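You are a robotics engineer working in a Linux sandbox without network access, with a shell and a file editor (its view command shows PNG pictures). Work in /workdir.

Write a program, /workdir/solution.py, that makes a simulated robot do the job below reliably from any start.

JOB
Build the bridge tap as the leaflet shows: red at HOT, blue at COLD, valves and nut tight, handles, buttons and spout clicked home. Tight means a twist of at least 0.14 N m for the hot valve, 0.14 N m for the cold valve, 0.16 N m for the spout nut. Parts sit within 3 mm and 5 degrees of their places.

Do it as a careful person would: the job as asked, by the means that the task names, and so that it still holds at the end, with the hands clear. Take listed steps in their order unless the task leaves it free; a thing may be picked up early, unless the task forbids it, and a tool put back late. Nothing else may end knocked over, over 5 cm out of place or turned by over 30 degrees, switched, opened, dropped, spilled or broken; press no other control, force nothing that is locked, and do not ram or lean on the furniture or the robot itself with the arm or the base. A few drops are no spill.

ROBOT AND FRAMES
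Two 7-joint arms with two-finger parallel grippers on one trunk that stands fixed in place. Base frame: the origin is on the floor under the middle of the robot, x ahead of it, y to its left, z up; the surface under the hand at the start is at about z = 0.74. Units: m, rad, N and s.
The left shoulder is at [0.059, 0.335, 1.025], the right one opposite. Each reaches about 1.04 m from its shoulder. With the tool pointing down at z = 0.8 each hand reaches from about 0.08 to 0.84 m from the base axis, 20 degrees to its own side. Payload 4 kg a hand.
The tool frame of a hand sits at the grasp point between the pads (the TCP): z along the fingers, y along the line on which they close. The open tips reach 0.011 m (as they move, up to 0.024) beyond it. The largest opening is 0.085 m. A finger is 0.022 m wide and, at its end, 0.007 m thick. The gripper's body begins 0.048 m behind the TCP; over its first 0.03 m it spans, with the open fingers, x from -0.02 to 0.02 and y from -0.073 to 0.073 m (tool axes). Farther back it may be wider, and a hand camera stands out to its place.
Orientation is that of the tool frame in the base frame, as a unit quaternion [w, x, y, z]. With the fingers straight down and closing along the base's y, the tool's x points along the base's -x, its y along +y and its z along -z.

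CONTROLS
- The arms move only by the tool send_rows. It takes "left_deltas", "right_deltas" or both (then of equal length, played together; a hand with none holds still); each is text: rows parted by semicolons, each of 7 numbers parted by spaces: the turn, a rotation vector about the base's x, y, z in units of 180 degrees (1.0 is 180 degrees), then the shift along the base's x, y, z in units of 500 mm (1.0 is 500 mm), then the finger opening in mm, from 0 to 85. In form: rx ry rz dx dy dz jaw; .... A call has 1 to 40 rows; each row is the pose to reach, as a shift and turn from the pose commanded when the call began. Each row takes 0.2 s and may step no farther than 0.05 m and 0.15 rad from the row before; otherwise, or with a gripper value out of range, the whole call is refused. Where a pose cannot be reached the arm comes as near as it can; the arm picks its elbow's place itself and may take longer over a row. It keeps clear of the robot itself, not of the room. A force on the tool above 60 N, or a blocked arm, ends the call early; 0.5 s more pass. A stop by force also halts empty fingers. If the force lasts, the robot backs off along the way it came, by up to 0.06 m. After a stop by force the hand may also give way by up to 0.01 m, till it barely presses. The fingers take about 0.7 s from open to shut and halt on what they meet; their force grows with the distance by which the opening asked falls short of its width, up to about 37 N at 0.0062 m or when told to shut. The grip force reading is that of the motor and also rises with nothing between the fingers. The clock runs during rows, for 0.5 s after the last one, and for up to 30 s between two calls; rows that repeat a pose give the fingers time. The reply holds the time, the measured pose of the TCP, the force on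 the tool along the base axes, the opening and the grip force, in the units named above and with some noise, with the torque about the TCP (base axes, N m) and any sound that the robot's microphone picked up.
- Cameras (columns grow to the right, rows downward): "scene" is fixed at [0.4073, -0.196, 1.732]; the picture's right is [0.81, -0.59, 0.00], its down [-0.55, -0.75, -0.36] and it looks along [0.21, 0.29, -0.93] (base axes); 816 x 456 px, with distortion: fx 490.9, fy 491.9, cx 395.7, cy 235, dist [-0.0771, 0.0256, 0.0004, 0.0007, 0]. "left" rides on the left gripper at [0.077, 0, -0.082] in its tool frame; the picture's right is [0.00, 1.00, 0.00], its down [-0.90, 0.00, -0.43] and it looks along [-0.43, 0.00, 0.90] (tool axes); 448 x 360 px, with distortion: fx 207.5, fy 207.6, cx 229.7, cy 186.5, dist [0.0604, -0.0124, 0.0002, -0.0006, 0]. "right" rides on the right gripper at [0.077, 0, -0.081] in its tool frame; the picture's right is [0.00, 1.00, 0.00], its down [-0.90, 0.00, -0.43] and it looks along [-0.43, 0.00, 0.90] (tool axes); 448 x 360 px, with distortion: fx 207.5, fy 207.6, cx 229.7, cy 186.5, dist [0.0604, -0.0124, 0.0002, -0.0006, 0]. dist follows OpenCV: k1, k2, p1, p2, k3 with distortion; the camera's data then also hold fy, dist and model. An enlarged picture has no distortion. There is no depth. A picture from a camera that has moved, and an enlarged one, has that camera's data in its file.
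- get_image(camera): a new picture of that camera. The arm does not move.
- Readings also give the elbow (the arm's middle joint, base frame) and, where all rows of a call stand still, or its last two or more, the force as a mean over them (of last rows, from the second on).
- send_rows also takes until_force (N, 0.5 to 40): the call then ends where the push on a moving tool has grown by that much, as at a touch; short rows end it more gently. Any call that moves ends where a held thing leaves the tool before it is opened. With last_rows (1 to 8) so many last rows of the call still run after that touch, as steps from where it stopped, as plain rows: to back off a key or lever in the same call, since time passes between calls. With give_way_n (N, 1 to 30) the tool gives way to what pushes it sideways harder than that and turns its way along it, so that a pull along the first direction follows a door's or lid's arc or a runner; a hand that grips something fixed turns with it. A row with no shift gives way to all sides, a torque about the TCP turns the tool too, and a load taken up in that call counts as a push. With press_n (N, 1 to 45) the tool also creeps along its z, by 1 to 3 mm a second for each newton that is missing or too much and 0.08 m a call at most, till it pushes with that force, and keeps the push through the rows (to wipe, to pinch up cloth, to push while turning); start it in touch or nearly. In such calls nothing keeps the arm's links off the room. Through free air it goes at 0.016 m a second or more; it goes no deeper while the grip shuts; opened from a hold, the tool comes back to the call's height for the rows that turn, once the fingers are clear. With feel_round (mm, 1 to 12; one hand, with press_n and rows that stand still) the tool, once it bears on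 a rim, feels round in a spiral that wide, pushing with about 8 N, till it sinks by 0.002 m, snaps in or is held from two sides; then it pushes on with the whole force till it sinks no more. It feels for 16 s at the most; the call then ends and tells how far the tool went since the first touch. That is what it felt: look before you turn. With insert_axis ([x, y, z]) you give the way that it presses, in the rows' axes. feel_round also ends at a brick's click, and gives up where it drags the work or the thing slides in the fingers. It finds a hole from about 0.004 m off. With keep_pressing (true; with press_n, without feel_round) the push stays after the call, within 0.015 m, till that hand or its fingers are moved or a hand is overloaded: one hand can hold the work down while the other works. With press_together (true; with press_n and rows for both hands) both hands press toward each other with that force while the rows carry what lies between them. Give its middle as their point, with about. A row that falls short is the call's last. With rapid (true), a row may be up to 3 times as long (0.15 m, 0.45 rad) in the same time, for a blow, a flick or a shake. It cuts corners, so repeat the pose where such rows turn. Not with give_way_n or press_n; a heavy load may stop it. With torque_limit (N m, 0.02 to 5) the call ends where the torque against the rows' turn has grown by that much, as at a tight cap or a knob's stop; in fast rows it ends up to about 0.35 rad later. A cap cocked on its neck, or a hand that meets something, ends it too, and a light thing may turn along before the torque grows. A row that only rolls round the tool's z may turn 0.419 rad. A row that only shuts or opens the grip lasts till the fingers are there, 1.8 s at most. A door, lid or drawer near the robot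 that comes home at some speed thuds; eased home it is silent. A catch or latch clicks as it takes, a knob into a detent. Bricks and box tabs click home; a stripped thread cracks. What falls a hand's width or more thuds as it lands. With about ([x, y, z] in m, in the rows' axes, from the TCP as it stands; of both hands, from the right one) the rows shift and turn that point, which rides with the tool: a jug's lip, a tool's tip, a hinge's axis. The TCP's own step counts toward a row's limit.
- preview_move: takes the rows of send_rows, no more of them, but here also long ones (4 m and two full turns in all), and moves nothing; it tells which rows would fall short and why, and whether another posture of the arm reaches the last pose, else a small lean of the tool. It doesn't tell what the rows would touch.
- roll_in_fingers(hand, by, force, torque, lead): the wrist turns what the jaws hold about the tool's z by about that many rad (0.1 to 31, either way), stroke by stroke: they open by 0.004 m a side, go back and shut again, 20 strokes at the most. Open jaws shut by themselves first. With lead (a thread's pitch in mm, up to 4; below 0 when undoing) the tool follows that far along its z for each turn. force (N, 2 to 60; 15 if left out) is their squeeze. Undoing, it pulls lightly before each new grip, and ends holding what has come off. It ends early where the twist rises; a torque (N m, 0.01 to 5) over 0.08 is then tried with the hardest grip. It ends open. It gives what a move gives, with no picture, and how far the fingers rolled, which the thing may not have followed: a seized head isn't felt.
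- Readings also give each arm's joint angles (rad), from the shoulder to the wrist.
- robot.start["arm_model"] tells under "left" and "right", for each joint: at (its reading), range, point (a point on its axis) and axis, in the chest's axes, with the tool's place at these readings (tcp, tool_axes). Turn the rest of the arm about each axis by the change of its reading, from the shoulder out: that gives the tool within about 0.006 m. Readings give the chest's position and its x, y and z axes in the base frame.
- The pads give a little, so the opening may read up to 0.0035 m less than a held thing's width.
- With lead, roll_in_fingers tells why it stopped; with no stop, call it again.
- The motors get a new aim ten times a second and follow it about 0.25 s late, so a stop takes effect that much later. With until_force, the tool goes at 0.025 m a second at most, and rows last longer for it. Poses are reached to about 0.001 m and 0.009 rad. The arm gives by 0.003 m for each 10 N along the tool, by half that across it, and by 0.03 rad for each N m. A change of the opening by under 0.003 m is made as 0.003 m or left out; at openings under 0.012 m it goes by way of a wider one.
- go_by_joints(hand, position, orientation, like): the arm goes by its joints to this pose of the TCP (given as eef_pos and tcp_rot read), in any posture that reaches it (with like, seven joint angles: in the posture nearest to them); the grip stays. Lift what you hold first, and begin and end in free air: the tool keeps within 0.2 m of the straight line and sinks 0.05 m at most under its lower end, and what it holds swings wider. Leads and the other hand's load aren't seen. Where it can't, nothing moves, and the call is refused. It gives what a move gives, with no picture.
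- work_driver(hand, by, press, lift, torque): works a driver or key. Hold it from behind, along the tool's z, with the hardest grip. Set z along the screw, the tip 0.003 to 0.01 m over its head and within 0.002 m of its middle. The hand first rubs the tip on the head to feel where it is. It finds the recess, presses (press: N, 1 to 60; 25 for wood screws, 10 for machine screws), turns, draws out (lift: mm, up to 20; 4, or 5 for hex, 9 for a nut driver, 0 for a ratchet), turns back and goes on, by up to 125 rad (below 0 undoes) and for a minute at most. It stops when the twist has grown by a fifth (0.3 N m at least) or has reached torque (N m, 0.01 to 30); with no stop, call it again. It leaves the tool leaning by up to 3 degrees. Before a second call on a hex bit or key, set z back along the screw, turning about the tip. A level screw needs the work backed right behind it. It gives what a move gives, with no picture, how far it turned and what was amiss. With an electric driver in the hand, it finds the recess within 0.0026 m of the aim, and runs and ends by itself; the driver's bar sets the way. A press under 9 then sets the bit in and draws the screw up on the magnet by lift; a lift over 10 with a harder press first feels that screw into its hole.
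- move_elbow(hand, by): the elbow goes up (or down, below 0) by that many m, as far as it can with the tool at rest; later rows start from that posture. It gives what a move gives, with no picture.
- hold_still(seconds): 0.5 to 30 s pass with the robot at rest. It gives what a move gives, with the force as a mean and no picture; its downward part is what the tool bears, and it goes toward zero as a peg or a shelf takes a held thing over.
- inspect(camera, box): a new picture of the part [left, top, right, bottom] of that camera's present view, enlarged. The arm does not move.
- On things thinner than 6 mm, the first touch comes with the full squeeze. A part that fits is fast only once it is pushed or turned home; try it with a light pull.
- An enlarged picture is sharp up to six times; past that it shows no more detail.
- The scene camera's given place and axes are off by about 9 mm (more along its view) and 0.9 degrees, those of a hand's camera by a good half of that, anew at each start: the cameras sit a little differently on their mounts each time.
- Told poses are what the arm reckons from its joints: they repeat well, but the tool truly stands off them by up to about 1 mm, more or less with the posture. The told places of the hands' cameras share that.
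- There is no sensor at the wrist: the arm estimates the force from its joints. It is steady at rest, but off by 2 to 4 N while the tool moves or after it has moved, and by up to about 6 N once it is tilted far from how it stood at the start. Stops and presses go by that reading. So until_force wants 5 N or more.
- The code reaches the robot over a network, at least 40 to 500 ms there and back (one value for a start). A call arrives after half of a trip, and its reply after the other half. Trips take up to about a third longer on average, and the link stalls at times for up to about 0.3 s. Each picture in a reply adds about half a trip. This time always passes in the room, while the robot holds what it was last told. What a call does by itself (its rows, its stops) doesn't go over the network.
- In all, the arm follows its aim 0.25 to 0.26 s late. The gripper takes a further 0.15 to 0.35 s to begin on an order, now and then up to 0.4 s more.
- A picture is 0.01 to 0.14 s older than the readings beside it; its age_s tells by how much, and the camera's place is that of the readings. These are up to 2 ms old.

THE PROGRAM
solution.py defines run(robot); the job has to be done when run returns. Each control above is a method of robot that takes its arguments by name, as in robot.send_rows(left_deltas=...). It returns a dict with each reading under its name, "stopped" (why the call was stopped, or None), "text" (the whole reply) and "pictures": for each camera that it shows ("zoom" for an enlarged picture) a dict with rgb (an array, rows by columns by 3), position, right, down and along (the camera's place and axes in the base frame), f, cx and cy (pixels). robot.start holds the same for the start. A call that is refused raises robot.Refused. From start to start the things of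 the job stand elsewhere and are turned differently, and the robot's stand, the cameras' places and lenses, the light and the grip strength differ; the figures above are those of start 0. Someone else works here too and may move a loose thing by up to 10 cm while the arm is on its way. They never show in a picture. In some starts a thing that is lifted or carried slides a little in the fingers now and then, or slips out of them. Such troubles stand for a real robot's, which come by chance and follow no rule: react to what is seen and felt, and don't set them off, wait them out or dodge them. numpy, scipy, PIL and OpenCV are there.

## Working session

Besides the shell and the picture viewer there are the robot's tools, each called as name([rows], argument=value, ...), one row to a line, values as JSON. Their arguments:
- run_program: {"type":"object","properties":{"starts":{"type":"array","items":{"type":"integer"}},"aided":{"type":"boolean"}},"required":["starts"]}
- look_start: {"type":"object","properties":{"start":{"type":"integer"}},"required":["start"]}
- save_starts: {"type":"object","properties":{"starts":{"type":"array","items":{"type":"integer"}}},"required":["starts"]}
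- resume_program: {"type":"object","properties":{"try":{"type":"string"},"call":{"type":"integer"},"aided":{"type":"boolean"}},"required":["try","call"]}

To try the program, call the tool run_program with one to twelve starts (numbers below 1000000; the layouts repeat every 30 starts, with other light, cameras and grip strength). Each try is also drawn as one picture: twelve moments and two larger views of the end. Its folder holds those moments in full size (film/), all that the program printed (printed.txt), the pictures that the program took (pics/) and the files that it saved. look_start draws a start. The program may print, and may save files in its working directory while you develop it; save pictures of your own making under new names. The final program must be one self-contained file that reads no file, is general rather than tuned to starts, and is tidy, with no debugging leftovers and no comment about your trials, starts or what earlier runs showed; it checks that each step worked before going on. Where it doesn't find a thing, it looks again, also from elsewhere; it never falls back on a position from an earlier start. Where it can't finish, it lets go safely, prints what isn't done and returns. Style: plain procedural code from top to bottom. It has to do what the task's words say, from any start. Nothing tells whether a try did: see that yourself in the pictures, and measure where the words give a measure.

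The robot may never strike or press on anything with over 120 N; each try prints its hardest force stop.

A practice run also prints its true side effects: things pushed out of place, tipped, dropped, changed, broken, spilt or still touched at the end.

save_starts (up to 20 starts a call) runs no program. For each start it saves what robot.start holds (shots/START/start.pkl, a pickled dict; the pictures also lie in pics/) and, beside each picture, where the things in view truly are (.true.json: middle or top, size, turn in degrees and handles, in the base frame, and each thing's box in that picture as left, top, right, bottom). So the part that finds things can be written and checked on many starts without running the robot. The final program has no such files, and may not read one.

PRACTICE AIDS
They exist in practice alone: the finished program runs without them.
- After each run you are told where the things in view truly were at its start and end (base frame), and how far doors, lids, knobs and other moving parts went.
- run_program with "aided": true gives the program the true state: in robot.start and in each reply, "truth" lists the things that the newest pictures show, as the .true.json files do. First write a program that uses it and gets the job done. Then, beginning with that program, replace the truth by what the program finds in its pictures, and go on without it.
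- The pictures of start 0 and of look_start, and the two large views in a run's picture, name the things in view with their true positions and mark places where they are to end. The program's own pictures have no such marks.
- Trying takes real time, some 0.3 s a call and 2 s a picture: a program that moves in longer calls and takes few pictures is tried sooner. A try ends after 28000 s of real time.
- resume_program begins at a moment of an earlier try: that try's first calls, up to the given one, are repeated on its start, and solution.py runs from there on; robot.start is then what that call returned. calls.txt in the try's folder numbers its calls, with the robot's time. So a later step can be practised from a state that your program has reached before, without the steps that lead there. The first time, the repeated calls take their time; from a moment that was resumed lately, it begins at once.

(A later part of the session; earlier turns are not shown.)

run_program(starts=[3,4], aided=true)

```text
start 3: the program ran to its end; ended at 626 s after 383 calls; force stops 0; side effects: none; picture: runs/013_start3/film.png
truly, at the start (base frame, m): valve shroud middle [0.595, 0.27, 0.763], turned -90.0 degrees; valve shroud middle [0.675, 0.27, 0.763], turned -90.0 degrees; bearing ring middle [0.755, 0.27, 0.755], turned -90.0 degrees; hot valve middle [0.66, 0.18, 0.783], turned -90.0 degrees; hot handle middle [0.595, -0.28, 0.764], turned -90.0 degrees; hot button middle [0.765, 0.18, 0.775], turned -90.0 degrees; cold valve middle [0.595, 0.18, 0.783], turned -90.0 degrees; cold handle middle [0.695, -0.28, 0.764], turned -70.0 degrees; cold button middle [0.715, 0.18, 0.775], turned -90.0 degrees; spout nut middle [0.57, -0.185, 0.759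], turned -90.0 degrees; swivel spout middle [0.82, -0.074, 0.828], turned 180.0 degrees; tap body middle [0.665, 0.0, 0.792], turned -90.0 degrees; tap board middle [0.685, 0.0, 0.761], turned -90.0 degrees
truly, at the end (base frame, m): valve shroud middle [0.665, -0.074, 0.825], turned -119.0 degrees; valve shroud middle [0.665, 0.075, 0.825], turned -105.0 degrees; bearing ring middle [0.665, 0.001, 0.821], turned -120.0 degrees; hot valve middle [0.665, 0.076, 0.823], turned -88.0 degrees; hot handle middle [0.665, 0.076, 0.852], turned -83.0 degrees; hot button middle [0.665, 0.076, 0.867], turned -105.0 degrees; cold valve middle [0.665, -0.074, 0.823], turned -103.0 degrees; cold handle middle [0.665, -0.074, 0.852], turned -89.0 degrees; cold button middle [0.665, -0.074, 0.867], turned -106.0 degrees; spout nut middle [0.665, 0.001, 0.833], turned -69.0 degrees; swivel spout middle [0.821, -0.073, 0.828], turned 179.0 degrees
, -0.05] w 0.0216 q [ 0.68  1.08  0.32  0.59 -0.28  1.37 -0.  ]
      truth [('cold button', [0.665, -0.074, 0.867], -106.0, 0), ('tap body', [0.665, 0.001, 0.792], -90.0, 0)]
   after #354 score 0.00 quality 0.00 [ 0.664  -0.074   0.8605] tilt [0. 0.] yaw -0.1
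      truth [('cold button', [0.665, -0.074, 0.867], -106.0, 0)]
plan button red left -0.21 0.06
   close #356 score 0.57 quality 0.95 [0.7646 0.1805 0.7675] tilt [-0.  0.] yaw -0.0
      truth [('hot button', [0.765, 0.18, 0.775], -90.0, 0)]
grip #361 600.7 left [0.7634, 0.1814, 0.8004] F [-0.9, -1.5, 0.6] T [-0.17, 0.04, -0.14] w 0.0216 q [ 0.29  1.21  0.34  0.59 -0.33  1.32  0.12]
   site #364 score 0.35 quality 0.40 [0.6648 0.076  0.8405] tilt [ 0. -0.] yaw 0.0
FAILED button red left
   site #367 score 0.37 quality 0.43 [0.6647 0.076  0.8405] tilt [ 0. -0.] yaw 0.3
   held #369 score 0.52 quality 0.81 [0.6641 0.0761 0.871 ] tilt [0.1 0.2] yaw -15.0 [0.1 0.2 0.3] [-0.3  0.1 -0. ]
      truth [('hot button', [0.665, 0.075, 0.879], -105.0, 0)]
hover #372 610.4 left [0.6636, 0.0767, 0.905] F [-0.8, -0.7, 1.2] T [-0.21, 0.05, -0.05] w 0.0216 q [ 0.51  0.91  0.3   0.91 -0.25  1.3   0.21]
      truth [('hot button', [0.665, 0.076, 0.88], -105.0, 0), ('tap body', [0.665, 0.001, 0.792], -90.0, 0)]
pressed 108.4 #374 614.1 left [0.6638, 0.0765, 0.8931] F [-4.0, 0.2, 8.6] T [-0.18, -0.05, 0.06] w 0.0216 q [ 0.51  0.92  0.29  0.93 -0.25  1.26  0.21]
      truth [('hot button', [0.666, 0.076, 0.868], -105.0, 0), ('tap body', [0.665, 0.001, 0.792], -90.0, 0)]
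push 15 108.4 #375 615.9 left [0.6638, 0.0765, 0.8931] F [-6.3, 1.3, 15.4] T [-0.17, 0.02, 0.06] w 0.0216 q [ 0.51  0.91  0.29  0.93 -0.25  1.26  0.21]
      truth [('hot button', [0.666, 0.076, 0.868], -105.0, 0), ('tap body', [0.665, 0.001, 0.792], -90.0, 0)]
push 25 108.2 #376 617.7 left [0.6638, 0.0766, 0.8929] F [-10.4, 3.0, 25.3] T [-0.12, 0.07, 0.06] w 0.0216 q [ 0.51  0.91  0.29  0.94 -0.25  1.25  0.21]
      truth [('hot button', [0.666, 0.076, 0.868], -105.0, 0), ('tap body', [0.665, 0.001, 0.792], -90.0, 0)]
   ! 377 619.5 {'heard': 'snap'}
push 35 107.1 #377 619.5 left [0.6636, 0.0767, 0.8918] F [-13.8, 4.8, 35.9] T [-0.17, 0.21, -0.01] w 0.0216 q [ 0.51  0.91  0.29  0.94 -0.25  1.25  0.22]
      truth [('hot button', [0.665, 0.076, 0.867], -105.0, 0), ('tap body', [0.665, 0.001, 0.792], -90.0, 0)]
   after #382 score 0.00 quality 0.00 [0.6647 0.076  0.8605] tilt [0. 0.] yaw -0.1
      truth [('hot button', [0.665, 0.076, 0.867], -105.0, 0)]

start 4: the program ran to its end; ended at 610 s after 374 calls; force stops 0; side effects: none; picture: runs/013_start4/film.png
truly, at the start (base frame, m): valve shroud middle [0.595, 0.27, 0.763], turned -90.0 degrees; valve shroud middle [0.675, 0.27, 0.763], turned -90.0 degrees; bearing ring middle [0.755, 0.27, 0.755], turned -90.0 degrees; hot valve middle [0.66, 0.18, 0.783], turned -90.0 degrees; hot handle middle [0.595, -0.28, 0.764], turned -90.0 degrees; hot button middle [0.765, 0.18, 0.775], turned -90.0 degrees; cold valve middle [0.595, 0.18, 0.783], turned -90.0 degrees; cold handle middle [0.695, -0.28, 0.764], turned -70.0 degrees; cold button middle [0.715, 0.18, 0.775], turned -90.0 degrees; spout nut middle [0.57, -0.185, 0.759], turned -90.0 degrees; swivel spout middle [0.82, -0.073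, 0.828], turned 180.0 degrees; tap body middle [0.665, 0.0, 0.792], turned -90.0 degrees; tap board middle [0.685, 0.0, 0.761], turned -90.0 degrees
truly, at the end (base frame, m): valve shroud middle [0.667, -0.075, 0.825], turned -120.0 degrees; valve shroud middle [0.666, 0.076, 0.825], turned -105.0 degrees; bearing ring middle [0.667, 0.001, 0.821], turned -120.0 degrees; hot valve middle [0.667, 0.076, 0.823], turned -100.0 degrees; hot handle middle [0.667, 0.076, 0.852], turned -84.0 degrees; hot button middle [0.667, 0.076, 0.867], turned -105.0 degrees; cold valve middle [0.666, -0.074, 0.823], turned -102.0 degrees; cold handle middle [0.666, -0.074, 0.852], turned -90.0 degrees; cold button middle [0.666, -0.074, 0.867], turned -105.0 degrees; spout nut middle [0.667, 0.001, 0.833], turned -72.0 degrees; swivel spout middle [0.822, -0.073, 0.828], turned 179.0 degrees
576.1 {'heard': 'snap'}
push 35 107.0 #344 576.1 left [0.6625, -0.0731, 0.8915] F [-12.5, 9.6, 34.3] T [0.1, 0.25, 0.0] w 0.0216 q [ 0.65  1.06  0.19  0.61 -0.15  1.33 -0.04]
      truth [('cold button', [0.666, -0.074, 0.867], -105.0, 0), ('tap body', [0.666, 0.001, 0.792], -90.0, 0)]
   after #349 score 0.00 quality 0.00 [ 0.6656 -0.0737  0.8602] tilt [0. 0.] yaw -0.1
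      truth [('cold button', [0.666, -0.074, 0.867], -105.0, 0)]
plan button red left -0.22 0.06
   close #351 score 0.56 quality 0.94 [0.7654 0.181  0.7672] tilt [-0.  0.] yaw -0.0
      truth [('hot button', [0.766, 0.18, 0.775], -90.0, 0)]
grip #356 588.0 left [0.7643, 0.1805, 0.7999] F [1.6, 2.1, 0.6] T [-0.24, 0.31, -0.01] w 0.0216 q [ 0.25  1.21  0.18  0.58 -0.17  1.3   0.07]
   site #359 score 0.35 quality 0.47 [0.6662 0.0759 0.8402] tilt [0. 0.] yaw 0.6
   held #361 score 0.57 quality 0.87 [0.6669 0.0772 0.8704] tilt [ 0.8 -0.2] yaw -15.0 [-0.1 -0.5  0.1] [-0.2 -0.8 -0. ]
      truth [('hot button', [0.667, 0.076, 0.879], -105.0, 0)]
hover #364 595.4 left [0.6642, 0.0765, 0.9038] F [0.5, 1.2, 0.3] T [-0.18, 0.09, 0.0] w 0.0216 q [ 0.46  0.89  0.15  0.93 -0.12  1.25  0.15]
      truth [('hot button', [0.666, 0.077, 0.879], -105.0, 1), ('tap body', [0.666, 0.001, 0.792], -90.0, 0)]
pressed 108.2 #365 597.5 left [0.6648, 0.0758, 0.8922] F [-2.0, 3.3, 7.7] T [-0.16, 0.27, 0.09] w 0.0216 q [ 0.46  0.9   0.15  0.95 -0.12  1.22  0.15]
      truth [('hot button', [0.667, 0.076, 0.868], -105.0, 1), ('tap body', [0.666, 0.001, 0.792], -90.0, 0)]
push 15 108.1 #366 599.3 left [0.6647, 0.0759, 0.8921] F [-2.9, 3.4, 14.8] T [-0.18, 0.28, 0.08] w 0.0216 q [ 0.46  0.9   0.14  0.96 -0.12  1.21  0.16]
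      truth [('hot button', [0.667, 0.076, 0.868], -105.0, 1), ('tap body', [0.666, 0.001, 0.792], -90.0, 0)]
push 25 107.8 #367 601.1 left [0.6647, 0.0758, 0.8918] F [-6.6, 5.1, 25.2] T [-0.15, 0.35, 0.08] w 0.0216 q [ 0.46  0.89  0.14  0.96 -0.12  1.2   0.16]
      truth [('hot button', [0.667, 0.076, 0.867], -105.0, 1), ('tap body', [0.666, 0.001, 0.792], -90.0, 0)]
   ! 368 602.8 {'heard': 'snap'}
push 35 107.0 #368 602.8 left [0.6643, 0.0758, 0.891] F [-11.8, 6.8, 35.6] T [-0.02, 0.38, 0.03] w 0.0216 q [ 0.46  0.89  0.14  0.97 -0.12  1.19  0.16]
      truth [('hot button', [0.667, 0.076, 0.867], -105.0, 0), ('tap body', [0.667, 0.001, 0.792], -90.0, 0)]
   after #373 score 0.00 quality 0.00 [0.6662 0.0759 0.8602] tilt [0. 0.] yaw -0.1
      truth [('hot button', [0.667, 0.076, 0.867], -105.0, 0)]
```

```bash
cd /workdir && cut -c1-210 runs/013_start3/printed.txt | sed 's/ q \[.*//' | head -330
```

```text
True [array([-0.7505,  3.0041, -2.8648,  3.96  , -2.8115,  2.2133]), array([ 6.4644,  3.4669, -3.2833, -5.7508, 13.0212,  1.2721])] [0.6648 0.0014 0.7515]
plan valve red left -0.25 0.0
   close #26 score 0.57 quality 0.64 [0.6599 0.1801 0.7535] tilt [-0.  0.] yaw 0.0
      truth [('hot valve', [0.66, 0.18, 0.783], -90.0, 0)]
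grip #31 59.9 left [0.6599, 0.1799, 0.8013] F [0.0, -0.5, 1.4] T [-0.01, 0.2, -0.03] w 0.026
   site #34 score 0.40 quality 0.61 [0.6647 0.0753 0.7515] tilt [-0. -0.] yaw -0.1
   held #36 score 0.50 quality 0.76 [0.6661 0.075  0.8184] tilt [-0.6  0.5] yaw -15.5 [ 1.7  0.  -0.6] [-0.   0.6  0. ]
      truth [('hot valve', [0.666, 0.075, 0.847], -105.0, 0)]
hover #39 66.8 left [0.6629, 0.0757, 0.8647] F [-0.2, 0.2, -0.6] T [-0.22, 0.12, 0.0] w 0.026
      truth [('hot valve', [0.663, 0.075, 0.846], -105.0, 1), ('tap body', [0.665, 0.0, 0.792], -90.0, 0)]
pressed 50.3 #41 71.1 left [0.6636, 0.0762, 0.849] F [-2.4, 1.5, 7.8] T [-0.06, 0.23, 0.22] w 0.0236
      truth [('hot valve', [0.665, 0.075, 0.83], -88.0, 0), ('tap body', [0.665, 0.0, 0.792], -90.0, 0)]
stroke 0 #46 84.9 left [0.6647, 0.0746, 0.8475] F [1.5, -2.2, 5.1] T [-0.08, 0.22, -0.01] w 0.0232
      truth [('hot valve', [0.665, 0.075, 0.829], 36.0, 0), ('tap body', [0.665, 0.0, 0.792], -90.0, 0)]
stroke 1 #51 97.4 left [0.665, 0.0753, 0.8465] F [2.8, -2.0, 1.1] T [-0.02, 0.26, 0.01] w 0.0232
      truth [('hot valve', [0.665, 0.075, 0.828], 156.0, 0), ('tap body', [0.665, 0.0, 0.792], -90.0, 0)]
stroke 2 #55 109.0 left [0.6651, 0.075, 0.8456] F [0.1, -0.9, 1.5] T [-0.15, 0.27, 0.01] w 0.0232
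      truth [('hot valve', [0.665, 0.075, 0.827], -83.0, 0), ('tap body', [0.665, 0.0, 0.792], -90.0, 0)]
stroke 3 #57 118.9 left [0.6649, 0.0751, 0.8439] F [2.9, -3.5, 0.5] T [0.09, 0.28, -0.02] w 0.0232
      truth [('hot valve', [0.665, 0.075, 0.826], 36.0, 0), ('tap body', [0.665, 0.0, 0.792], -90.0, 0)]
stroke 4 #62 131.2 left [0.6643, 0.0748, 0.8438] F [0.0, -3.0, 0.7] T [-0.06, 0.15, 0.0] w 0.0232
      truth [('hot valve', [0.665, 0.075, 0.824], 157.0, 0), ('tap body', [0.665, 0.0, 0.792], -90.0, 0)]
stroke 5 #65 141.7 left [0.6651, 0.0753, 0.8425] F [1.8, 0.1, 3.2] T [-0.11, 0.26, 0.33] w 0.0232
      truth [('hot valve', [0.665, 0.075, 0.823], -83.0, 0), ('tap body', [0.665, 0.0, 0.792], -90.0, 0)]
   ! 67 148.2 {'stopped': 'stopped in row 3 (left hand): the torque grew by the amount asked; the commanded pose is now the measured one', 'stopped in row 3 (left hand)': 'the torque grew by the amount asked; t
stroke 6 #67 148.2 left [0.6647, 0.076, 0.8417] F [0.4, 0.0, 1.7] T [-0.11, 0.09, 0.23] w 0.024
      truth [('hot valve', [0.665, 0.075, 0.823], -88.0, 0), ('tap body', [0.665, 0.0, 0.792], -90.0, 0)]
    torque 0.89 -0.2 1.531
      truth [('hot valve', [0.665, 0.075, 0.823], -88.0, 0), ('tap body', [0.665, 0.0, 0.792], -90.0, 0)]
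screwed True
   after #71 score 0.00 quality 0.00 [0.6647 0.0753 0.7935] tilt [0. 0.] yaw -0.1
      truth [('hot valve', [0.665, 0.075, 0.823], -88.0, 0)]
plan valve blue left -0.28 0.12
   close #73 score 0.64 quality 0.69 [0.5946 0.18   0.7535] tilt [-0.  0.] yaw 0.0
      truth [('cold valve', [0.595, 0.18, 0.783], -90.0, 0)]
grip #78 160.9 left [0.5922, 0.1807, 0.8031] F [-0.1, -1.3, 1.9] T [-0.14, 0.22, -0.04] w 0.026
   site #81 score 0.38 quality 0.61 [ 0.6642 -0.0748  0.7515] tilt [-0. -0.] yaw -0.1
   held #83 score 0.53 quality 0.78 [ 0.6651 -0.0758  0.819 ] tilt [-0.5  0.4] yaw -15.4 [ 1.4  0.1 -0.3] [-0.2  1.  -0. ]
      truth [('cold valve', [0.665, -0.076, 0.848], -105.0, 0)]
hover #86 168.9 left [0.661, -0.0736, 0.8668] F [-2.3, -0.5, -0.2] T [-0.14, -0.14, 0.0] w 0.0256
      truth [('cold valve', [0.663, -0.075, 0.847], -105.0, 1), ('tap body', [0.665, 0.0, 0.792], -90.0, 0)]
pressed 49.8 #88 173.3 left [0.662, -0.0736, 0.8505] F [1.4, 0.7, 7.7] T [-0.28, 0.02, 0.05] w 0.0256
      truth [('cold valve', [0.665, -0.075, 0.83], -102.0, 0), ('tap body', [0.665, 0.0, 0.792], -90.0, 0)]
   resting #94 score 0.65 quality 0.70 [ 0.6644 -0.0738  0.8005] tilt [-0. -0.] yaw -0.1
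      truth [('cold valve', [0.665, -0.075, 0.83], -102.0, 0)]
stroke 0 #97 194.0 right [0.6644, -0.0754, 0.8467] F [-1.2, -5.2, 0.8] T [-0.29, 0.19, -0.03] w 0.0236
      truth [('cold valve', [0.665, -0.075, 0.829], 23.0, 0), ('tap body', [0.665, 0.0, 0.792], -90.0, 0)]
stroke 1 #102 207.5 right [0.6643, -0.0754, 0.8463] F [0.9, -3.7, -1.1] T [-0.35, -0.05, -0.1] w 0.0232
      truth [('cold valve', [0.665, -0.075, 0.828], 142.0, 0), ('tap body', [0.665, 0.0, 0.792], -90.0, 0)]
stroke 2 #106 218.8 right [0.6642, -0.0756, 0.8449] F [0.3, -4.1, 0.1] T [-0.07, 0.06, -0.06] w 0.0232
      truth [('cold valve', [0.665, -0.075, 0.827], -97.0, 0), ('tap body', [0.665, 0.0, 0.792], -90.0, 0)]
stroke 3 #111 232.0 right [0.6641, -0.0762, 0.8441] F [-1.4, -4.9, -0.9] T [0.07, 0.07, -0.02] w 0.0232
      truth [('cold valve', [0.665, -0.075, 0.826], 23.0, 0), ('tap body', [0.665, 0.0, 0.792], -90.0, 0)]
stroke 4 #114 243.1 right [0.6642, -0.0757, 0.8431] F [-1.0, -5.1, -0.7] T [0.04, 0.22, 0.11] w 0.0232
      truth [('cold valve', [0.665, -0.075, 0.824], 142.0, 0), ('tap body', [0.665, 0.0, 0.792], -90.0, 0)]
stroke 5 #117 254.5 right [0.6642, -0.0752, 0.8422] F [-2.1, -4.6, -0.7] T [-0.29, 0.17, 0.14] w 0.0232
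      truth [('cold valve', [0.665, -0.075, 0.823], -97.0, 0), ('tap body', [0.665, 0.0, 0.792], -90.0, 0)]
   ! 122 263.9 {'stopped': 'stopped in row 3 (right hand): the torque grew by the amount asked; the commanded pose is now the measured one', 'stopped in row 3 (right hand)': 'the torque grew by the amount asked
stroke 6 #122 263.9 right [0.664, -0.0739, 0.8414] F [0.6, 0.1, -0.4] T [-0.09, 0.09, 0.05] w 0.024
      truth [('cold valve', [0.665, -0.075, 0.823], -103.0, 0), ('tap body', [0.665, 0.0, 0.792], -90.0, 0)]
    torque 0.63 0.14 2.336
      truth [('cold valve', [0.665, -0.075, 0.823], -103.0, 0), ('tap body', [0.665, 0.0, 0.792], -90.0, 0)]
screwed True
   after #126 score 0.00 quality 0.00 [ 0.6644 -0.0738  0.7935] tilt [0. 0.] yaw -0.1
      truth [('cold valve', [0.665, -0.075, 0.823], -103.0, 0)]
plan shroud blue left -0.12 0.12
   close #129 score 0.59 quality 0.69 [0.5942 0.2702 0.7515] tilt [-0.  0.] yaw -0.0
      truth [('valve shroud', [0.595, 0.27, 0.763], -90.0, 0), ('valve shroud', [0.675, 0.27, 0.763], -90.0, 0)]
grip #134 282.1 left [0.5929, 0.2703, 0.7802] F [-1.5, -0.9, 0.5] T [-0.09, 0.0, 0.0] w 0.0408
   site #137 score 0.60 quality 0.81 [ 0.6639 -0.0743  0.7935] tilt [-0.  0.] yaw -0.1
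   held #139 score 0.58 quality 0.74 [ 0.665  -0.0748  0.8597] tilt [-0.2 -0.3] yaw -30.1 [ 0.9  0.1 -0.6] [ 0.2 -0.1  0. ]
      truth [('valve shroud', [0.666, -0.076, 0.871], -120.0, 0), ('valve shroud', [0.675, 0.27, 0.763], -90.0, 0)]
hover #142 290.5 left [0.6632, -0.073, 0.8861] F [-0.7, -1.1, 1.7] T [-0.01, 0.15, -0.04] w 0.0408
      truth [('valve shroud', [0.665, -0.075, 0.869], -120.0, 0), ('valve shroud', [0.675, 0.27, 0.763], -90.0, 0), ('tap body', [0.665, 0.0, 0.792], -90.0, 0)]
pressed 62.8 #145 298.2 left [0.6635, -0.0728, 0.8423] F [-0.6, -0.2, 7.1] T [-0.04, 0.25, 0.0] w 0.0408
      truth [('valve shroud', [0.665, -0.074, 0.825], -120.0, 0), ('valve shroud', [0.675, 0.27, 0.763], -90.0, 0), ('tap body', [0.665, 0.0, 0.792], -90.0, 0)]
   after #149 score 0.00 quality 0.00 [ 0.6639 -0.0743  0.8135] tilt [0. 0.] yaw -0.1
      truth [('valve shroud', [0.664, -0.074, 0.825], -119.0, 0), ('valve shroud', [0.675, 0.27, 0.763], -90.0, 0)]
plan shroud red left -0.1 0.0
   close #151 score 0.56 quality 0.67 [0.6739 0.2703 0.7515] tilt [0. 0.] yaw -0.0
      truth [('valve shroud', [0.664, -0.074, 0.825], -119.0, 0), ('valve shroud', [0.675, 0.27, 0.763], -90.0, 0)]
grip #156 311.1 left [0.6737, 0.2699, 0.7784] F [-1.1, 0.7, 0.4] T [-0.19, -0.02, -0.08] w 0.0408
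   site #159 score 0.52 quality 0.71 [0.664  0.075  0.7935] tilt [-0.  0.] yaw -0.1
   held #161 score 0.53 quality 0.73 [0.6647 0.0741 0.8604] tilt [0.1 0.2] yaw -15.2 [ 1.3  0.2 -0.9] [-0.  0. -0.]
      truth [('valve shroud', [0.664, -0.074, 0.825], -119.0, 0), ('valve shroud', [0.665, 0.074, 0.871], -105.0, 0)]
hover #164 318.6 left [0.6633, 0.0751, 0.8846] F [-0.4, -0.5, 0.9] T [-0.01, 0.11, -0.12] w 0.0408
      truth [('valve shroud', [0.664, -0.074, 0.825], -119.0, 0), ('valve shroud', [0.664, 0.075, 0.869], -105.0, 0), ('tap body', [0.665, 0.0, 0.792], -90.0, 0)]
pressed 63.1 #167 326.3 left [0.6631, 0.0751, 0.8406] F [-0.6, 0.8, 7.9] T [0.02, 0.35, 0.13] w 0.0408
      truth [('valve shroud', [0.664, -0.074, 0.825], -119.0, 0), ('valve shroud', [0.664, 0.075, 0.825], -105.0, 0), ('tap body', [0.665, 0.0, 0.792], -90.0, 0)]
   after #171 score 0.00 quality 0.00 [0.664  0.075  0.8135] tilt [0. 0.] yaw -0.1
      truth [('valve shroud', [0.664, -0.074, 0.825], -119.0, 0), ('valve shroud', [0.664, 0.075, 0.825], -105.0, 0)]
plan ring None left -0.09 0.0
   close #173 score 0.69 quality 0.70 [0.754  0.2705 0.7515] tilt [-0.  0.] yaw -0.0
      truth [('bearing ring', [0.755, 0.27, 0.755], -90.0, 0)]
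grip #178 337.4 left [0.7545, 0.27, 0.7755] F [-1.8, -0.2, -0.1] T [-0.35, -0.14, -0.11] w 0.0416
   site #181 score 0.51 quality 0.71 [0.6639 0.0006 0.7515] tilt [-0.  0.] yaw -0.1
   held #183 score 0.55 quality 0.75 [0.6642 0.0012 0.8393] tilt [-0.4 -0. ] yaw -30.0 [0.6 0.1 0.3] [-0.1  0.2 -0. ]
      truth [('bearing ring', [0.665, 0.001, 0.843], -120.0, 0)]
hover #185 344.8 left [0.664, 0.0003, 0.8639] F [-1.6, -0.4, 0.5] T [-0.03, -0.08, -0.19] w 0.0416
      truth [('bearing ring', [0.664, 0.0, 0.843], -120.0, 0), ('tap body', [0.665, 0.0, 0.792], -90.0, 0)]
pressed 65.9 #187 349.4 left [0.6638, 0.0006, 0.8417] F [-2.4, 0.1, 7.3] T [-0.17, 0.13, 0.05] w 0.0416
      truth [('bearing ring', [0.664, 0.0, 0.821], -120.0, 0), ('tap body', [0.665, 0.0, 0.792], -90.0, 0)]
   after #191 score 0.00 quality 0.00 [0.6639 0.0006 0.8175] tilt [0. 0.] yaw -0.1
      truth [('bearing ring', [0.664, 0.0, 0.821], -120.0, 0)]
plan nut None right 0.29 0.0
   close #194 score 0.05 quality 0.04 [ 0.5508 -0.175   0.7515] tilt [0. 0.] yaw 0.0
      truth [('spout nut', [0.633, -0.202, 0.759], -96.0, 0)]
FAILED nut None None
  TRUE {'name': 'spout nut', 'centre': [0.633, -0.202, 0.759], 'size': [0.041, 0.041, 0.016], 'yaw': -96.0, 'tilt': 0, 'foot_top_z': [0.751, 0.767]}
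plan nut None right 0.23 0.0
   close #197 score 0.57 quality 0.42 [ 0.6321 -0.2002  0.751 ] tilt [ 0. -0.] yaw -96.0
      truth [('spout nut', [0.633, -0.202, 0.759], -96.0, 0)]
grip #202 367.8 right [0.6317, -0.2004, 0.7766] F [0.1, 0.3, -0.6] T [-0.18, -0.19, 0.12] w 0.04
   site #205 score 0.58 quality 0.65 [0.6644 0.0016 0.7515] tilt [0. 0.] yaw -0.1
   held #207 score 0.53 quality 0.55 [0.665  0.0028 0.8409] tilt [0.3 0.1] yaw -74.9 [-0.   1.6 -0.7] [-0. -0.  0.]
      truth [('spout nut', [0.665, 0.001, 0.848], -74.0, 0)]
hover #210 375.5 right [0.6635, 0.0026, 0.865] F [0.9, -0.2, -1.7] T [-0.17, 0.2, 0.0] w 0.04
      truth [('spout nut', [0.664, 0.003, 0.847], -75.0, 0), ('tap body', [0.665, 0.0, 0.792], -90.0, 0)]
pressed 83.0 #211 377.6 right [0.6632, 0.0029, 0.8594] F [-0.6, -0.8, 6.8] T [-0.09, 0.17, -0.08] w 0.04
      truth [('spout nut', [0.664, 0.003, 0.842], -74.0, 0), ('tap body', [0.665, 0.0, 0.792], -90.0, 0)]
   ! 212 386.6 {'stopped': 'stopped in row 5 (right hand): it sank and bears again, or is held from two sides; the commanded pose is now the measured one', 'the right tool went since the first touch': [0.0005, 
felt 79.2 #213 388.8 right [0.664, -0.0003, 0.8556] F [-1.1, -0.6, 6.6] T [-0.11, 0.1, 0.0] w 0.0396
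      truth [('spout nut', [0.665, 0.0, 0.839], -72.0, 0), ('tap body', [0.665, 0.0, 0.792], -90.0, 0)]
stroke 0 #220 401.1 right [0.6643, -0.0006, 0.8559] F [1.6, -3.3, 4.6] T [-0.18, 0.22, 0.18] w 0.04
      truth [('spout nut', [0.665, 0.0, 0.837], 47.0, 0), ('tap body', [0.665, 0.0, 0.792], -90.0, 0)]
stroke 1 #225 414.2 right [0.6645, 0.0004, 0.8546] F [-2.1, -2.2, 0.8] T [-0.24, -0.12, 0.08] w 0.04
      truth [('spout nut', [0.665, 0.0, 0.836], 166.0, 0), ('tap body', [0.665, 0.0, 0.792], -90.0, 0)]
stroke 2 #230 428.9 right [0.6644, -0.0005, 0.8538] F [1.3, -4.1, -0.3] T [-0.09, 0.18, 0.15] w 0.0396
      truth [('spout nut', [0.665, 0.0, 0.835], -75.0, 0), ('tap body', [0.665, 0.0, 0.792], -90.0, 0)]
stroke 3 #235 442.2 right [0.6644, -0.0004, 0.8533] F [-0.7, -5.1, -0.1] T [-0.06, 0.14, -0.08] w 0.0396
      truth [('spout nut', [0.665, 0.001, 0.834], 45.0, 0), ('tap body', [0.665, 0.001, 0.792], -90.0, 0)]
   ! 240 453.6 {'stopped': 'stopped in row 8 (right hand): the torque grew by the amount asked; the commanded pose is now the measured one', 'stopped in row 8 (right hand)': 'the torque grew by the amount asked
stroke 4 #240 453.6 right [0.6647, 0.0005, 0.853] F [-1.1, -1.2, 0.4] T [-0.21, 0.16, -0.12] w 0.0408
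      truth [('spout nut', [0.665, 0.001, 0.833], -65.0, 0), ('tap body', [0.665, 0.001, 0.792], -90.0, 0)]
    torque 0.26 0.01 0.503
    torque 0.2 0.01 0.481
    torque 0.2 0.01 0.456
    torque 0.19 0.01 0.429
    torque 0.27 0.01 0.403
    torque 0.43 0.01 0.378
   ! 251 465.7 {'stopped': 'stopped in row 3 (right hand): the torque grew by the amount asked; the commanded pose is now the measured one', 'stopped in row 3 (right hand)': 'the torque grew by the amount asked
stroke 5 #251 465.7 right [0.6638, 0.0012, 0.8523] F [-1.3, 0.1, -1.2] T [-0.03, 0.03, -0.17] w 0.0408
      truth [('spout nut', [0.665, 0.001, 0.833], -59.0, 0), ('tap body', [0.665, 0.001, 0.792], -90.0, 0)]
    torque 0.16 -0.01 2.539
    torque 0.24 -0.01 2.511
    torque 0.29 -0.01 2.486
    torque 0.22 -0.01 2.463
    torque 0.25 -0.01 2.444
    torque 0.25 -0.01 2.408
   ! 261 475.7 {'stopped': 'stopped in row 4 (right hand): the torque grew by the amount asked; the commanded pose is now the measured one', 'stopped in row 4 (right hand)': 'the torque grew by the amount asked
stroke 6 #261 475.7 right [0.6638, 0.0022, 0.8518] F [0.0, -2.6, 0.1] T [-0.06, -0.06, 0.04] w 0.0408
      truth [('spout nut', [0.665, 0.001, 0.833], -63.0, 0), ('tap body', [0.665, 0.001, 0.792], -90.0, 0)]
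    torque 0.44 0.04 2.048
    torque 0.46 0.04 2.027
    torque 0.36 0.04 2.003
    torque 0.33 0.04 1.975
    torque 0.33 0.04 1.951
    torque 0.3 0.04 1.926
   ! 272 486.4 {'stopped': 'stopped in row 3 (right hand): the torque grew by the amount asked; the commanded pose is now the measured one', 'stopped in row 3 (right hand)': 'the torque grew by the amount asked
stroke 7 #272 486.4 right [0.6644, 0.0008, 0.8517] F [0.0, -0.2, -0.9] T [-0.17, 0.16, -0.35] w 0.0408
      truth [('spout nut', [0.665, 0.001, 0.833], -65.0, 0), ('tap body', [0.665, 0.001, 0.792], -90.0, 0)]
    torque 0.2 -0.12 2.488
    torque 0.27 -0.12 2.469
    torque 0.33 -0.12 2.439
    torque 0.47 -0.12 2.418
      truth [('spout nut', [0.665, 0.001, 0.833], -69.0, 0), ('tap body', [0.665, 0.001, 0.792], -90.0, 0)]
screwed True
   after #279 score 0.00 quality 0.00 [0.6644 0.0016 0.8255] tilt [0. 0.] yaw -0.1
      truth [('spout nut', [0.665, 0.001, 0.833], -69.0, 0)]
plan handle blue right 0.09 0.0
   close #281 score 0.42 quality 0.62 [ 0.6943 -0.2783  0.7515] tilt [0. 0.] yaw 19.5
      truth [('cold handle', [0.695, -0.28, 0.764], -70.0, 0)]
grip #286 501.7 right [0.6937, -0.2794, 0.793] F [0.5, -0.5, -0.5] T [-0.27, 0.2, 0.09] w 0.0232
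   site #289 score 0.54 quality 0.98 [ 0.6642 -0.072   0.7935] tilt [-0.  0.] yaw -0.1
   held #291 score 0.37 quality 0.51 [ 0.6648 -0.0705  0.8584] tilt [-0.9  0.8] yaw -0.1 [ 0.4  1.9 -0.2] [-0.5  1.3 -0.2]
      truth [('cold handle', [0.664, -0.072, 0.87], -90.0, 1)]
hover #292 507.9 right [0.6644, -0.0703, 0.8999] F [0.3, -0.1, -1.9] T [-0.18, 0.07, 0.14] w 0.0232
      truth [('cold handle', [0.664, -0.07, 0.871], -90.0, 1), ('tap body', [0.665, 0.001, 0.792], -90.0, 0)]
pressed 102.1 #293 510.6 right [0.6637, -0.0708, 0.8949] F [-1.4, -0.6, 7.3] T [-0.16, 0.13, 0.05] w 0.0232
      truth [('cold handle', [0.664, -0.071, 0.866], -90.0, 1), ('tap body', [0.665, 0.001, 0.792], -90.0, 0)]
   ! 294 515.6 {'stopped': 'stopped in row 5 (right hand): it sank and bears again, or is held from two sides; the commanded pose is now the measured one', 'the right tool went since the first touch': [-0.0017,
felt 90.6 #295 518.4 right [0.6619, -0.0751, 0.8835] F [-0.4, -0.7, 6.5] T [-0.25, 0.25, -0.08] w 0.0232
      truth [('cold handle', [0.664, -0.074, 0.855], -89.0, 6), ('tap body', [0.665, 0.001, 0.792], -90.0, 0)]
push 15 87.8 #296 520.2 right [0.6637, -0.0748, 0.8806] F [0.5, -1.5, 14.6] T [-0.41, 0.12, 0.0] w 0.0232
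      truth [('cold handle', [0.665, -0.074, 0.853], -89.0, 1), ('tap body', [0.665, 0.001, 0.792], -90.0, 0)]
push 25 87.3 #297 522.0 right [0.664, -0.0747, 0.8801] F [-3.0, -3.1, 23.7] T [-0.43, 0.13, 0.01] w 0.0232
      truth [('cold handle', [0.665, -0.074, 0.852], -89.0, 1), ('tap body', [0.665, 0.001, 0.792], -90.0, 0)]
   ! 298 523.8 {'heard': 'snap'}
push 35 85.8 #298 523.8 right [0.6637, -0.0748, 0.8786] F [-6.7, -5.5, 34.3] T [-0.67, 0.34, -0.04] w 0.0236
      truth [('cold handle', [0.665, -0.074, 0.852], -89.0, 1), ('tap body', [0.665, 0.001, 0.792], -90.0, 0)]
   after #303 score 0.00 quality 0.00 [ 0.6642 -0.072   0.8405] tilt [0. 0.] yaw -0.1
      truth [('cold handle', [0.665, -0.074, 0.852], -89.0, 0)]
plan handle red right 0.4 0.12
   close #305 score 0.47 quality 0.64 [ 0.5946 -0.2784  0.7515] tilt [ 0. -0.] yaw 0.2
      truth [('hot handle', [0.595, -0.28, 0.764], -90.0, 0)]
grip #310 535.2 right [0.5928, -0.2799, 0.7945] F [1.0, -0.2, 0.0] T [-0.25, 0.12, -0.09] w 0.0236
   site #313 score 0.55 quality 0.92 [0.6645 0.077  0.7935] tilt [-0.  0.] yaw -0.1
   held #315 score 0.38 quality 0.53 [0.6639 0.0777 0.8578] tilt [ 0.4 -0.7] yaw -0.1 [-1.2  1.2  0.6] [0.7 0.1 0.4]
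      truth [('hot handle', [0.664, 0.076, 0.87], -90.0, 0)]
hover #318 545.2 right [0.6631, 0.0779, 0.9019] F [0.9, 1.3, -1.6] T [-0.33, 0.12, -0.01] w 0.0236
      truth [('hot handle', [0.665, 0.078, 0.871], -90.0, 1), ('tap body', [0.665, 0.001, 0.792], -90.0, 0)]
pressed 88.4 #320 549.5 right [0.6634, 0.0763, 0.8836] F [0.2, -3.4, 6.2] T [-0.12, 0.21, 0.03] w 0.0236
      truth [('hot handle', [0.665, 0.076, 0.853], -88.0, 2), ('tap body', [0.665, 0.001, 0.792], -90.0, 0)]
push 15 87.2 #321 551.3 right [0.6638, 0.0762, 0.8824] F [-2.1, -4.7, 13.4] T [-0.2, 0.19, 0.05] w 0.0236
      truth [('hot handle', [0.665, 0.076, 0.853], -85.0, 0), ('tap body', [0.665, 0.001, 0.792], -90.0, 0)]
push 25 85.5 #322 553.1 right [0.6645, 0.0763, 0.8807] F [-4.6, -7.3, 21.1] T [-0.2, 0.41, 0.1] w 0.0232
      truth [('hot handle', [0.665, 0.076, 0.852], -83.0, 0), ('tap body', [0.665, 0.001, 0.792], -90.0, 0)]
   ! 323 554.9 {'heard': 'snap'}
push 35 83.7 #323 554.9 right [0.6647, 0.0761, 0.8789] F [-10.4, -10.1, 33.4] T [-0.43, 0.34, -0.03] w 0.0236
      truth [('hot handle', [0.665, 0.076, 0.852], -83.0, 0), ('tap body', [0.665, 0.001, 0.792], -90.0, 0)]
   after #328 score 0.00 quality 0.00 [0.6645 0.077  0.8405] tilt [0. 0.] yaw -0.1
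      truth [('hot handle', [0.665, 0.076, 0.852], -83.0, 0)]
plan button blue left -0.23 0.12
   close #331 score 0.64 quality 0.94 [0.7143 0.1806 0.7675] tilt [-0.  0.] yaw -0.0
      truth [('cold button', [0.715, 0.18, 0.775], -90.0, 0)]
grip #336 571.8 left [0.712, 0.1805, 0.8003] F [-0.5, -0.9, 1.8] T [-0.09, 0.24, 0.0] w 0.0216
   site #339 score 0.43 quality 0.60 [ 0.664  -0.074   0.8405] tilt [ 0. -0.] yaw 0.1
   held #341 score 0.55 quality 0.85 [ 0.6644 -0.0737  0.8712] tilt [0.1 0.2] yaw -15.1 [0.4 0.1 0.4] [0.1 0.1 0. ]
      truth [('cold button', [0.665, -0.075, 0.879], -106.0, 0)]
hover #344 579.9 left [0.6615, -0.0723, 0.9044] F [0.0, -0.7, 0.7] T [-0.23, 0.12, 0.03] w 0.0216
      truth [('cold button', [0.664, -0.074, 0.879], -106.0, 0), ('tap body', [0.665, 0.001, 0.792], -90.0, 0)]
pressed 108.5 #346 583.6 left [0.662, -0.0728, 0.8931] F [-0.7, -0.6, 7.3] T [-0.15, -0.03, -0.1] w 0.0216
      truth [('cold button', [0.665, -0.074, 0.868], -106.0, 0), ('tap body', [0.665, 0.001, 0.792], -90.0, 0)]
push 15 108.4 #347 585.4 left [0.6622, -0.0729, 0.893] F [-2.2, 0.3, 14.2] T [-0.09, 0.0, -0.09] w 0.0216
      truth [('cold button', [0.665, -0.075, 0.868], -106.0, 0), ('tap body', [0.665, 0.001, 0.792], -90.0, 0)]
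push 25 108.2 #348 587.2 left [0.6622, -0.0728, 0.8928] F [-6.8, 3.4, 24.1] T [-0.03, 0.11, -0.09] w 0.0216
      truth [('cold button', [0.665, -0.075, 0.868], -106.0, 0), ('tap body', [0.665, 0.001, 0.792], -90.0, 0)]
   ! 349 589.0 {'heard': 'snap'}
push 35 107.1 #349 589.0 left [0.662, -0.0725, 0.8917] F [-9.7, 5.3, 34.6] T [0.07, 0.23, -0.05] w 0.0216
      truth [('cold button', [0.665, -0.074, 0.867], -106.0, 0), ('tap body', [0.665, 0.001, 0.792], -90.0, 0)]
   after #354 score 0.00 quality 0.00 [ 0.664  -0.074   0.8605] tilt [0. 0.] yaw -0.1
      truth [('cold button', [0.665, -0.074, 0.867], -106.0, 0)]
plan button red left -0.21 0.06
   close #356 score 0.57 quality 0.95 [0.7646 0.1805 0.7675] tilt [-0.  0.] yaw -0.0
      truth [('hot button', [0.765, 0.18, 0.775], -90.0, 0)]
grip #361 600.7 left [0.7634, 0.1814, 0.8004] F [-0.9, -1.5, 0.6] T [-0.17, 0.04, -0.14] w 0.0216
   site #364 score 0.35 quality 0.40 [0.6648 0.076  0.8405] tilt [ 0. -0.] yaw 0.0
FAILED button red left
   site #367 score 0.37 quality 0.43 [0.6647 0.076  0.8405] tilt [ 0. -0.] yaw 0.3
   held #369 score 0.52 quality 0.81 [0.6641 0.0761 0.871 ] tilt [0.1 0.2] yaw -15.0 [0.1 0.2 0.3] [-0.3  0.1 -0. ]
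      truth [('hot button', [0.665, 0.075, 0.879], -105.0, 0)]
hover #372 610.4 left [0.6636, 0.0767, 0.905] F [-0.8, -0.7, 1.2] T [-0.21, 0.05, -0.05] w 0.0216
      truth [('hot button', [0.665, 0.076, 0.88], -105.0, 0), ('tap body', [0.665, 0.001, 0.792], -90.0, 0)]
pressed 108.4 #374 614.1 left [0.6638, 0.0765, 0.8931] F [-4.0, 0.2, 8.6] T [-0.18, -0.05, 0.06] w 0.0216
      truth [('hot button', [0.666, 0.076, 0.868], -105.0, 0), ('tap body', [0.665, 0.001, 0.792], -90.0, 0)]
push 15 108.4 #375 615.9 left [0.6638, 0.0765, 0.8931] F [-6.3, 1.3, 15.4] T [-0.17, 0.02, 0.06] w 0.0216
      truth [('hot button', [0.666, 0.076, 0.868], -105.0, 0), ('tap body', [0.665, 0.001, 0.792], -90.0, 0)]
push 25 108.2 #376 617.7 left [0.6638, 0.0766, 0.8929] F [-10.4, 3.0, 25.3] T [-0.12, 0.07, 0.06] w 0.0216
      truth [('hot button', [0.666, 0.076, 0.868], -105.0, 0), ('tap body', [0.665, 0.001, 0.792], -90.0, 0)]
   ! 377 619.5 {'heard': 'snap'}
push 35 107.1 #377 619.5 left [0.6636, 0.0767, 0.8918] F [-13.8, 4.8, 35.9] T [-0.17, 0.21, -0.01] w 0.0216
      truth [('hot button', [0.665, 0.076, 0.867], -105.0, 0), ('tap body', [0.665, 0.001, 0.792], -90.0, 0)]
   after #382 score 0.00 quality 0.00 [0.6647 0.076  0.8605] tilt [0. 0.] yaw -0.1
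      truth [('hot button', [0.665, 0.076, 0.867], -105.0, 0)]
```

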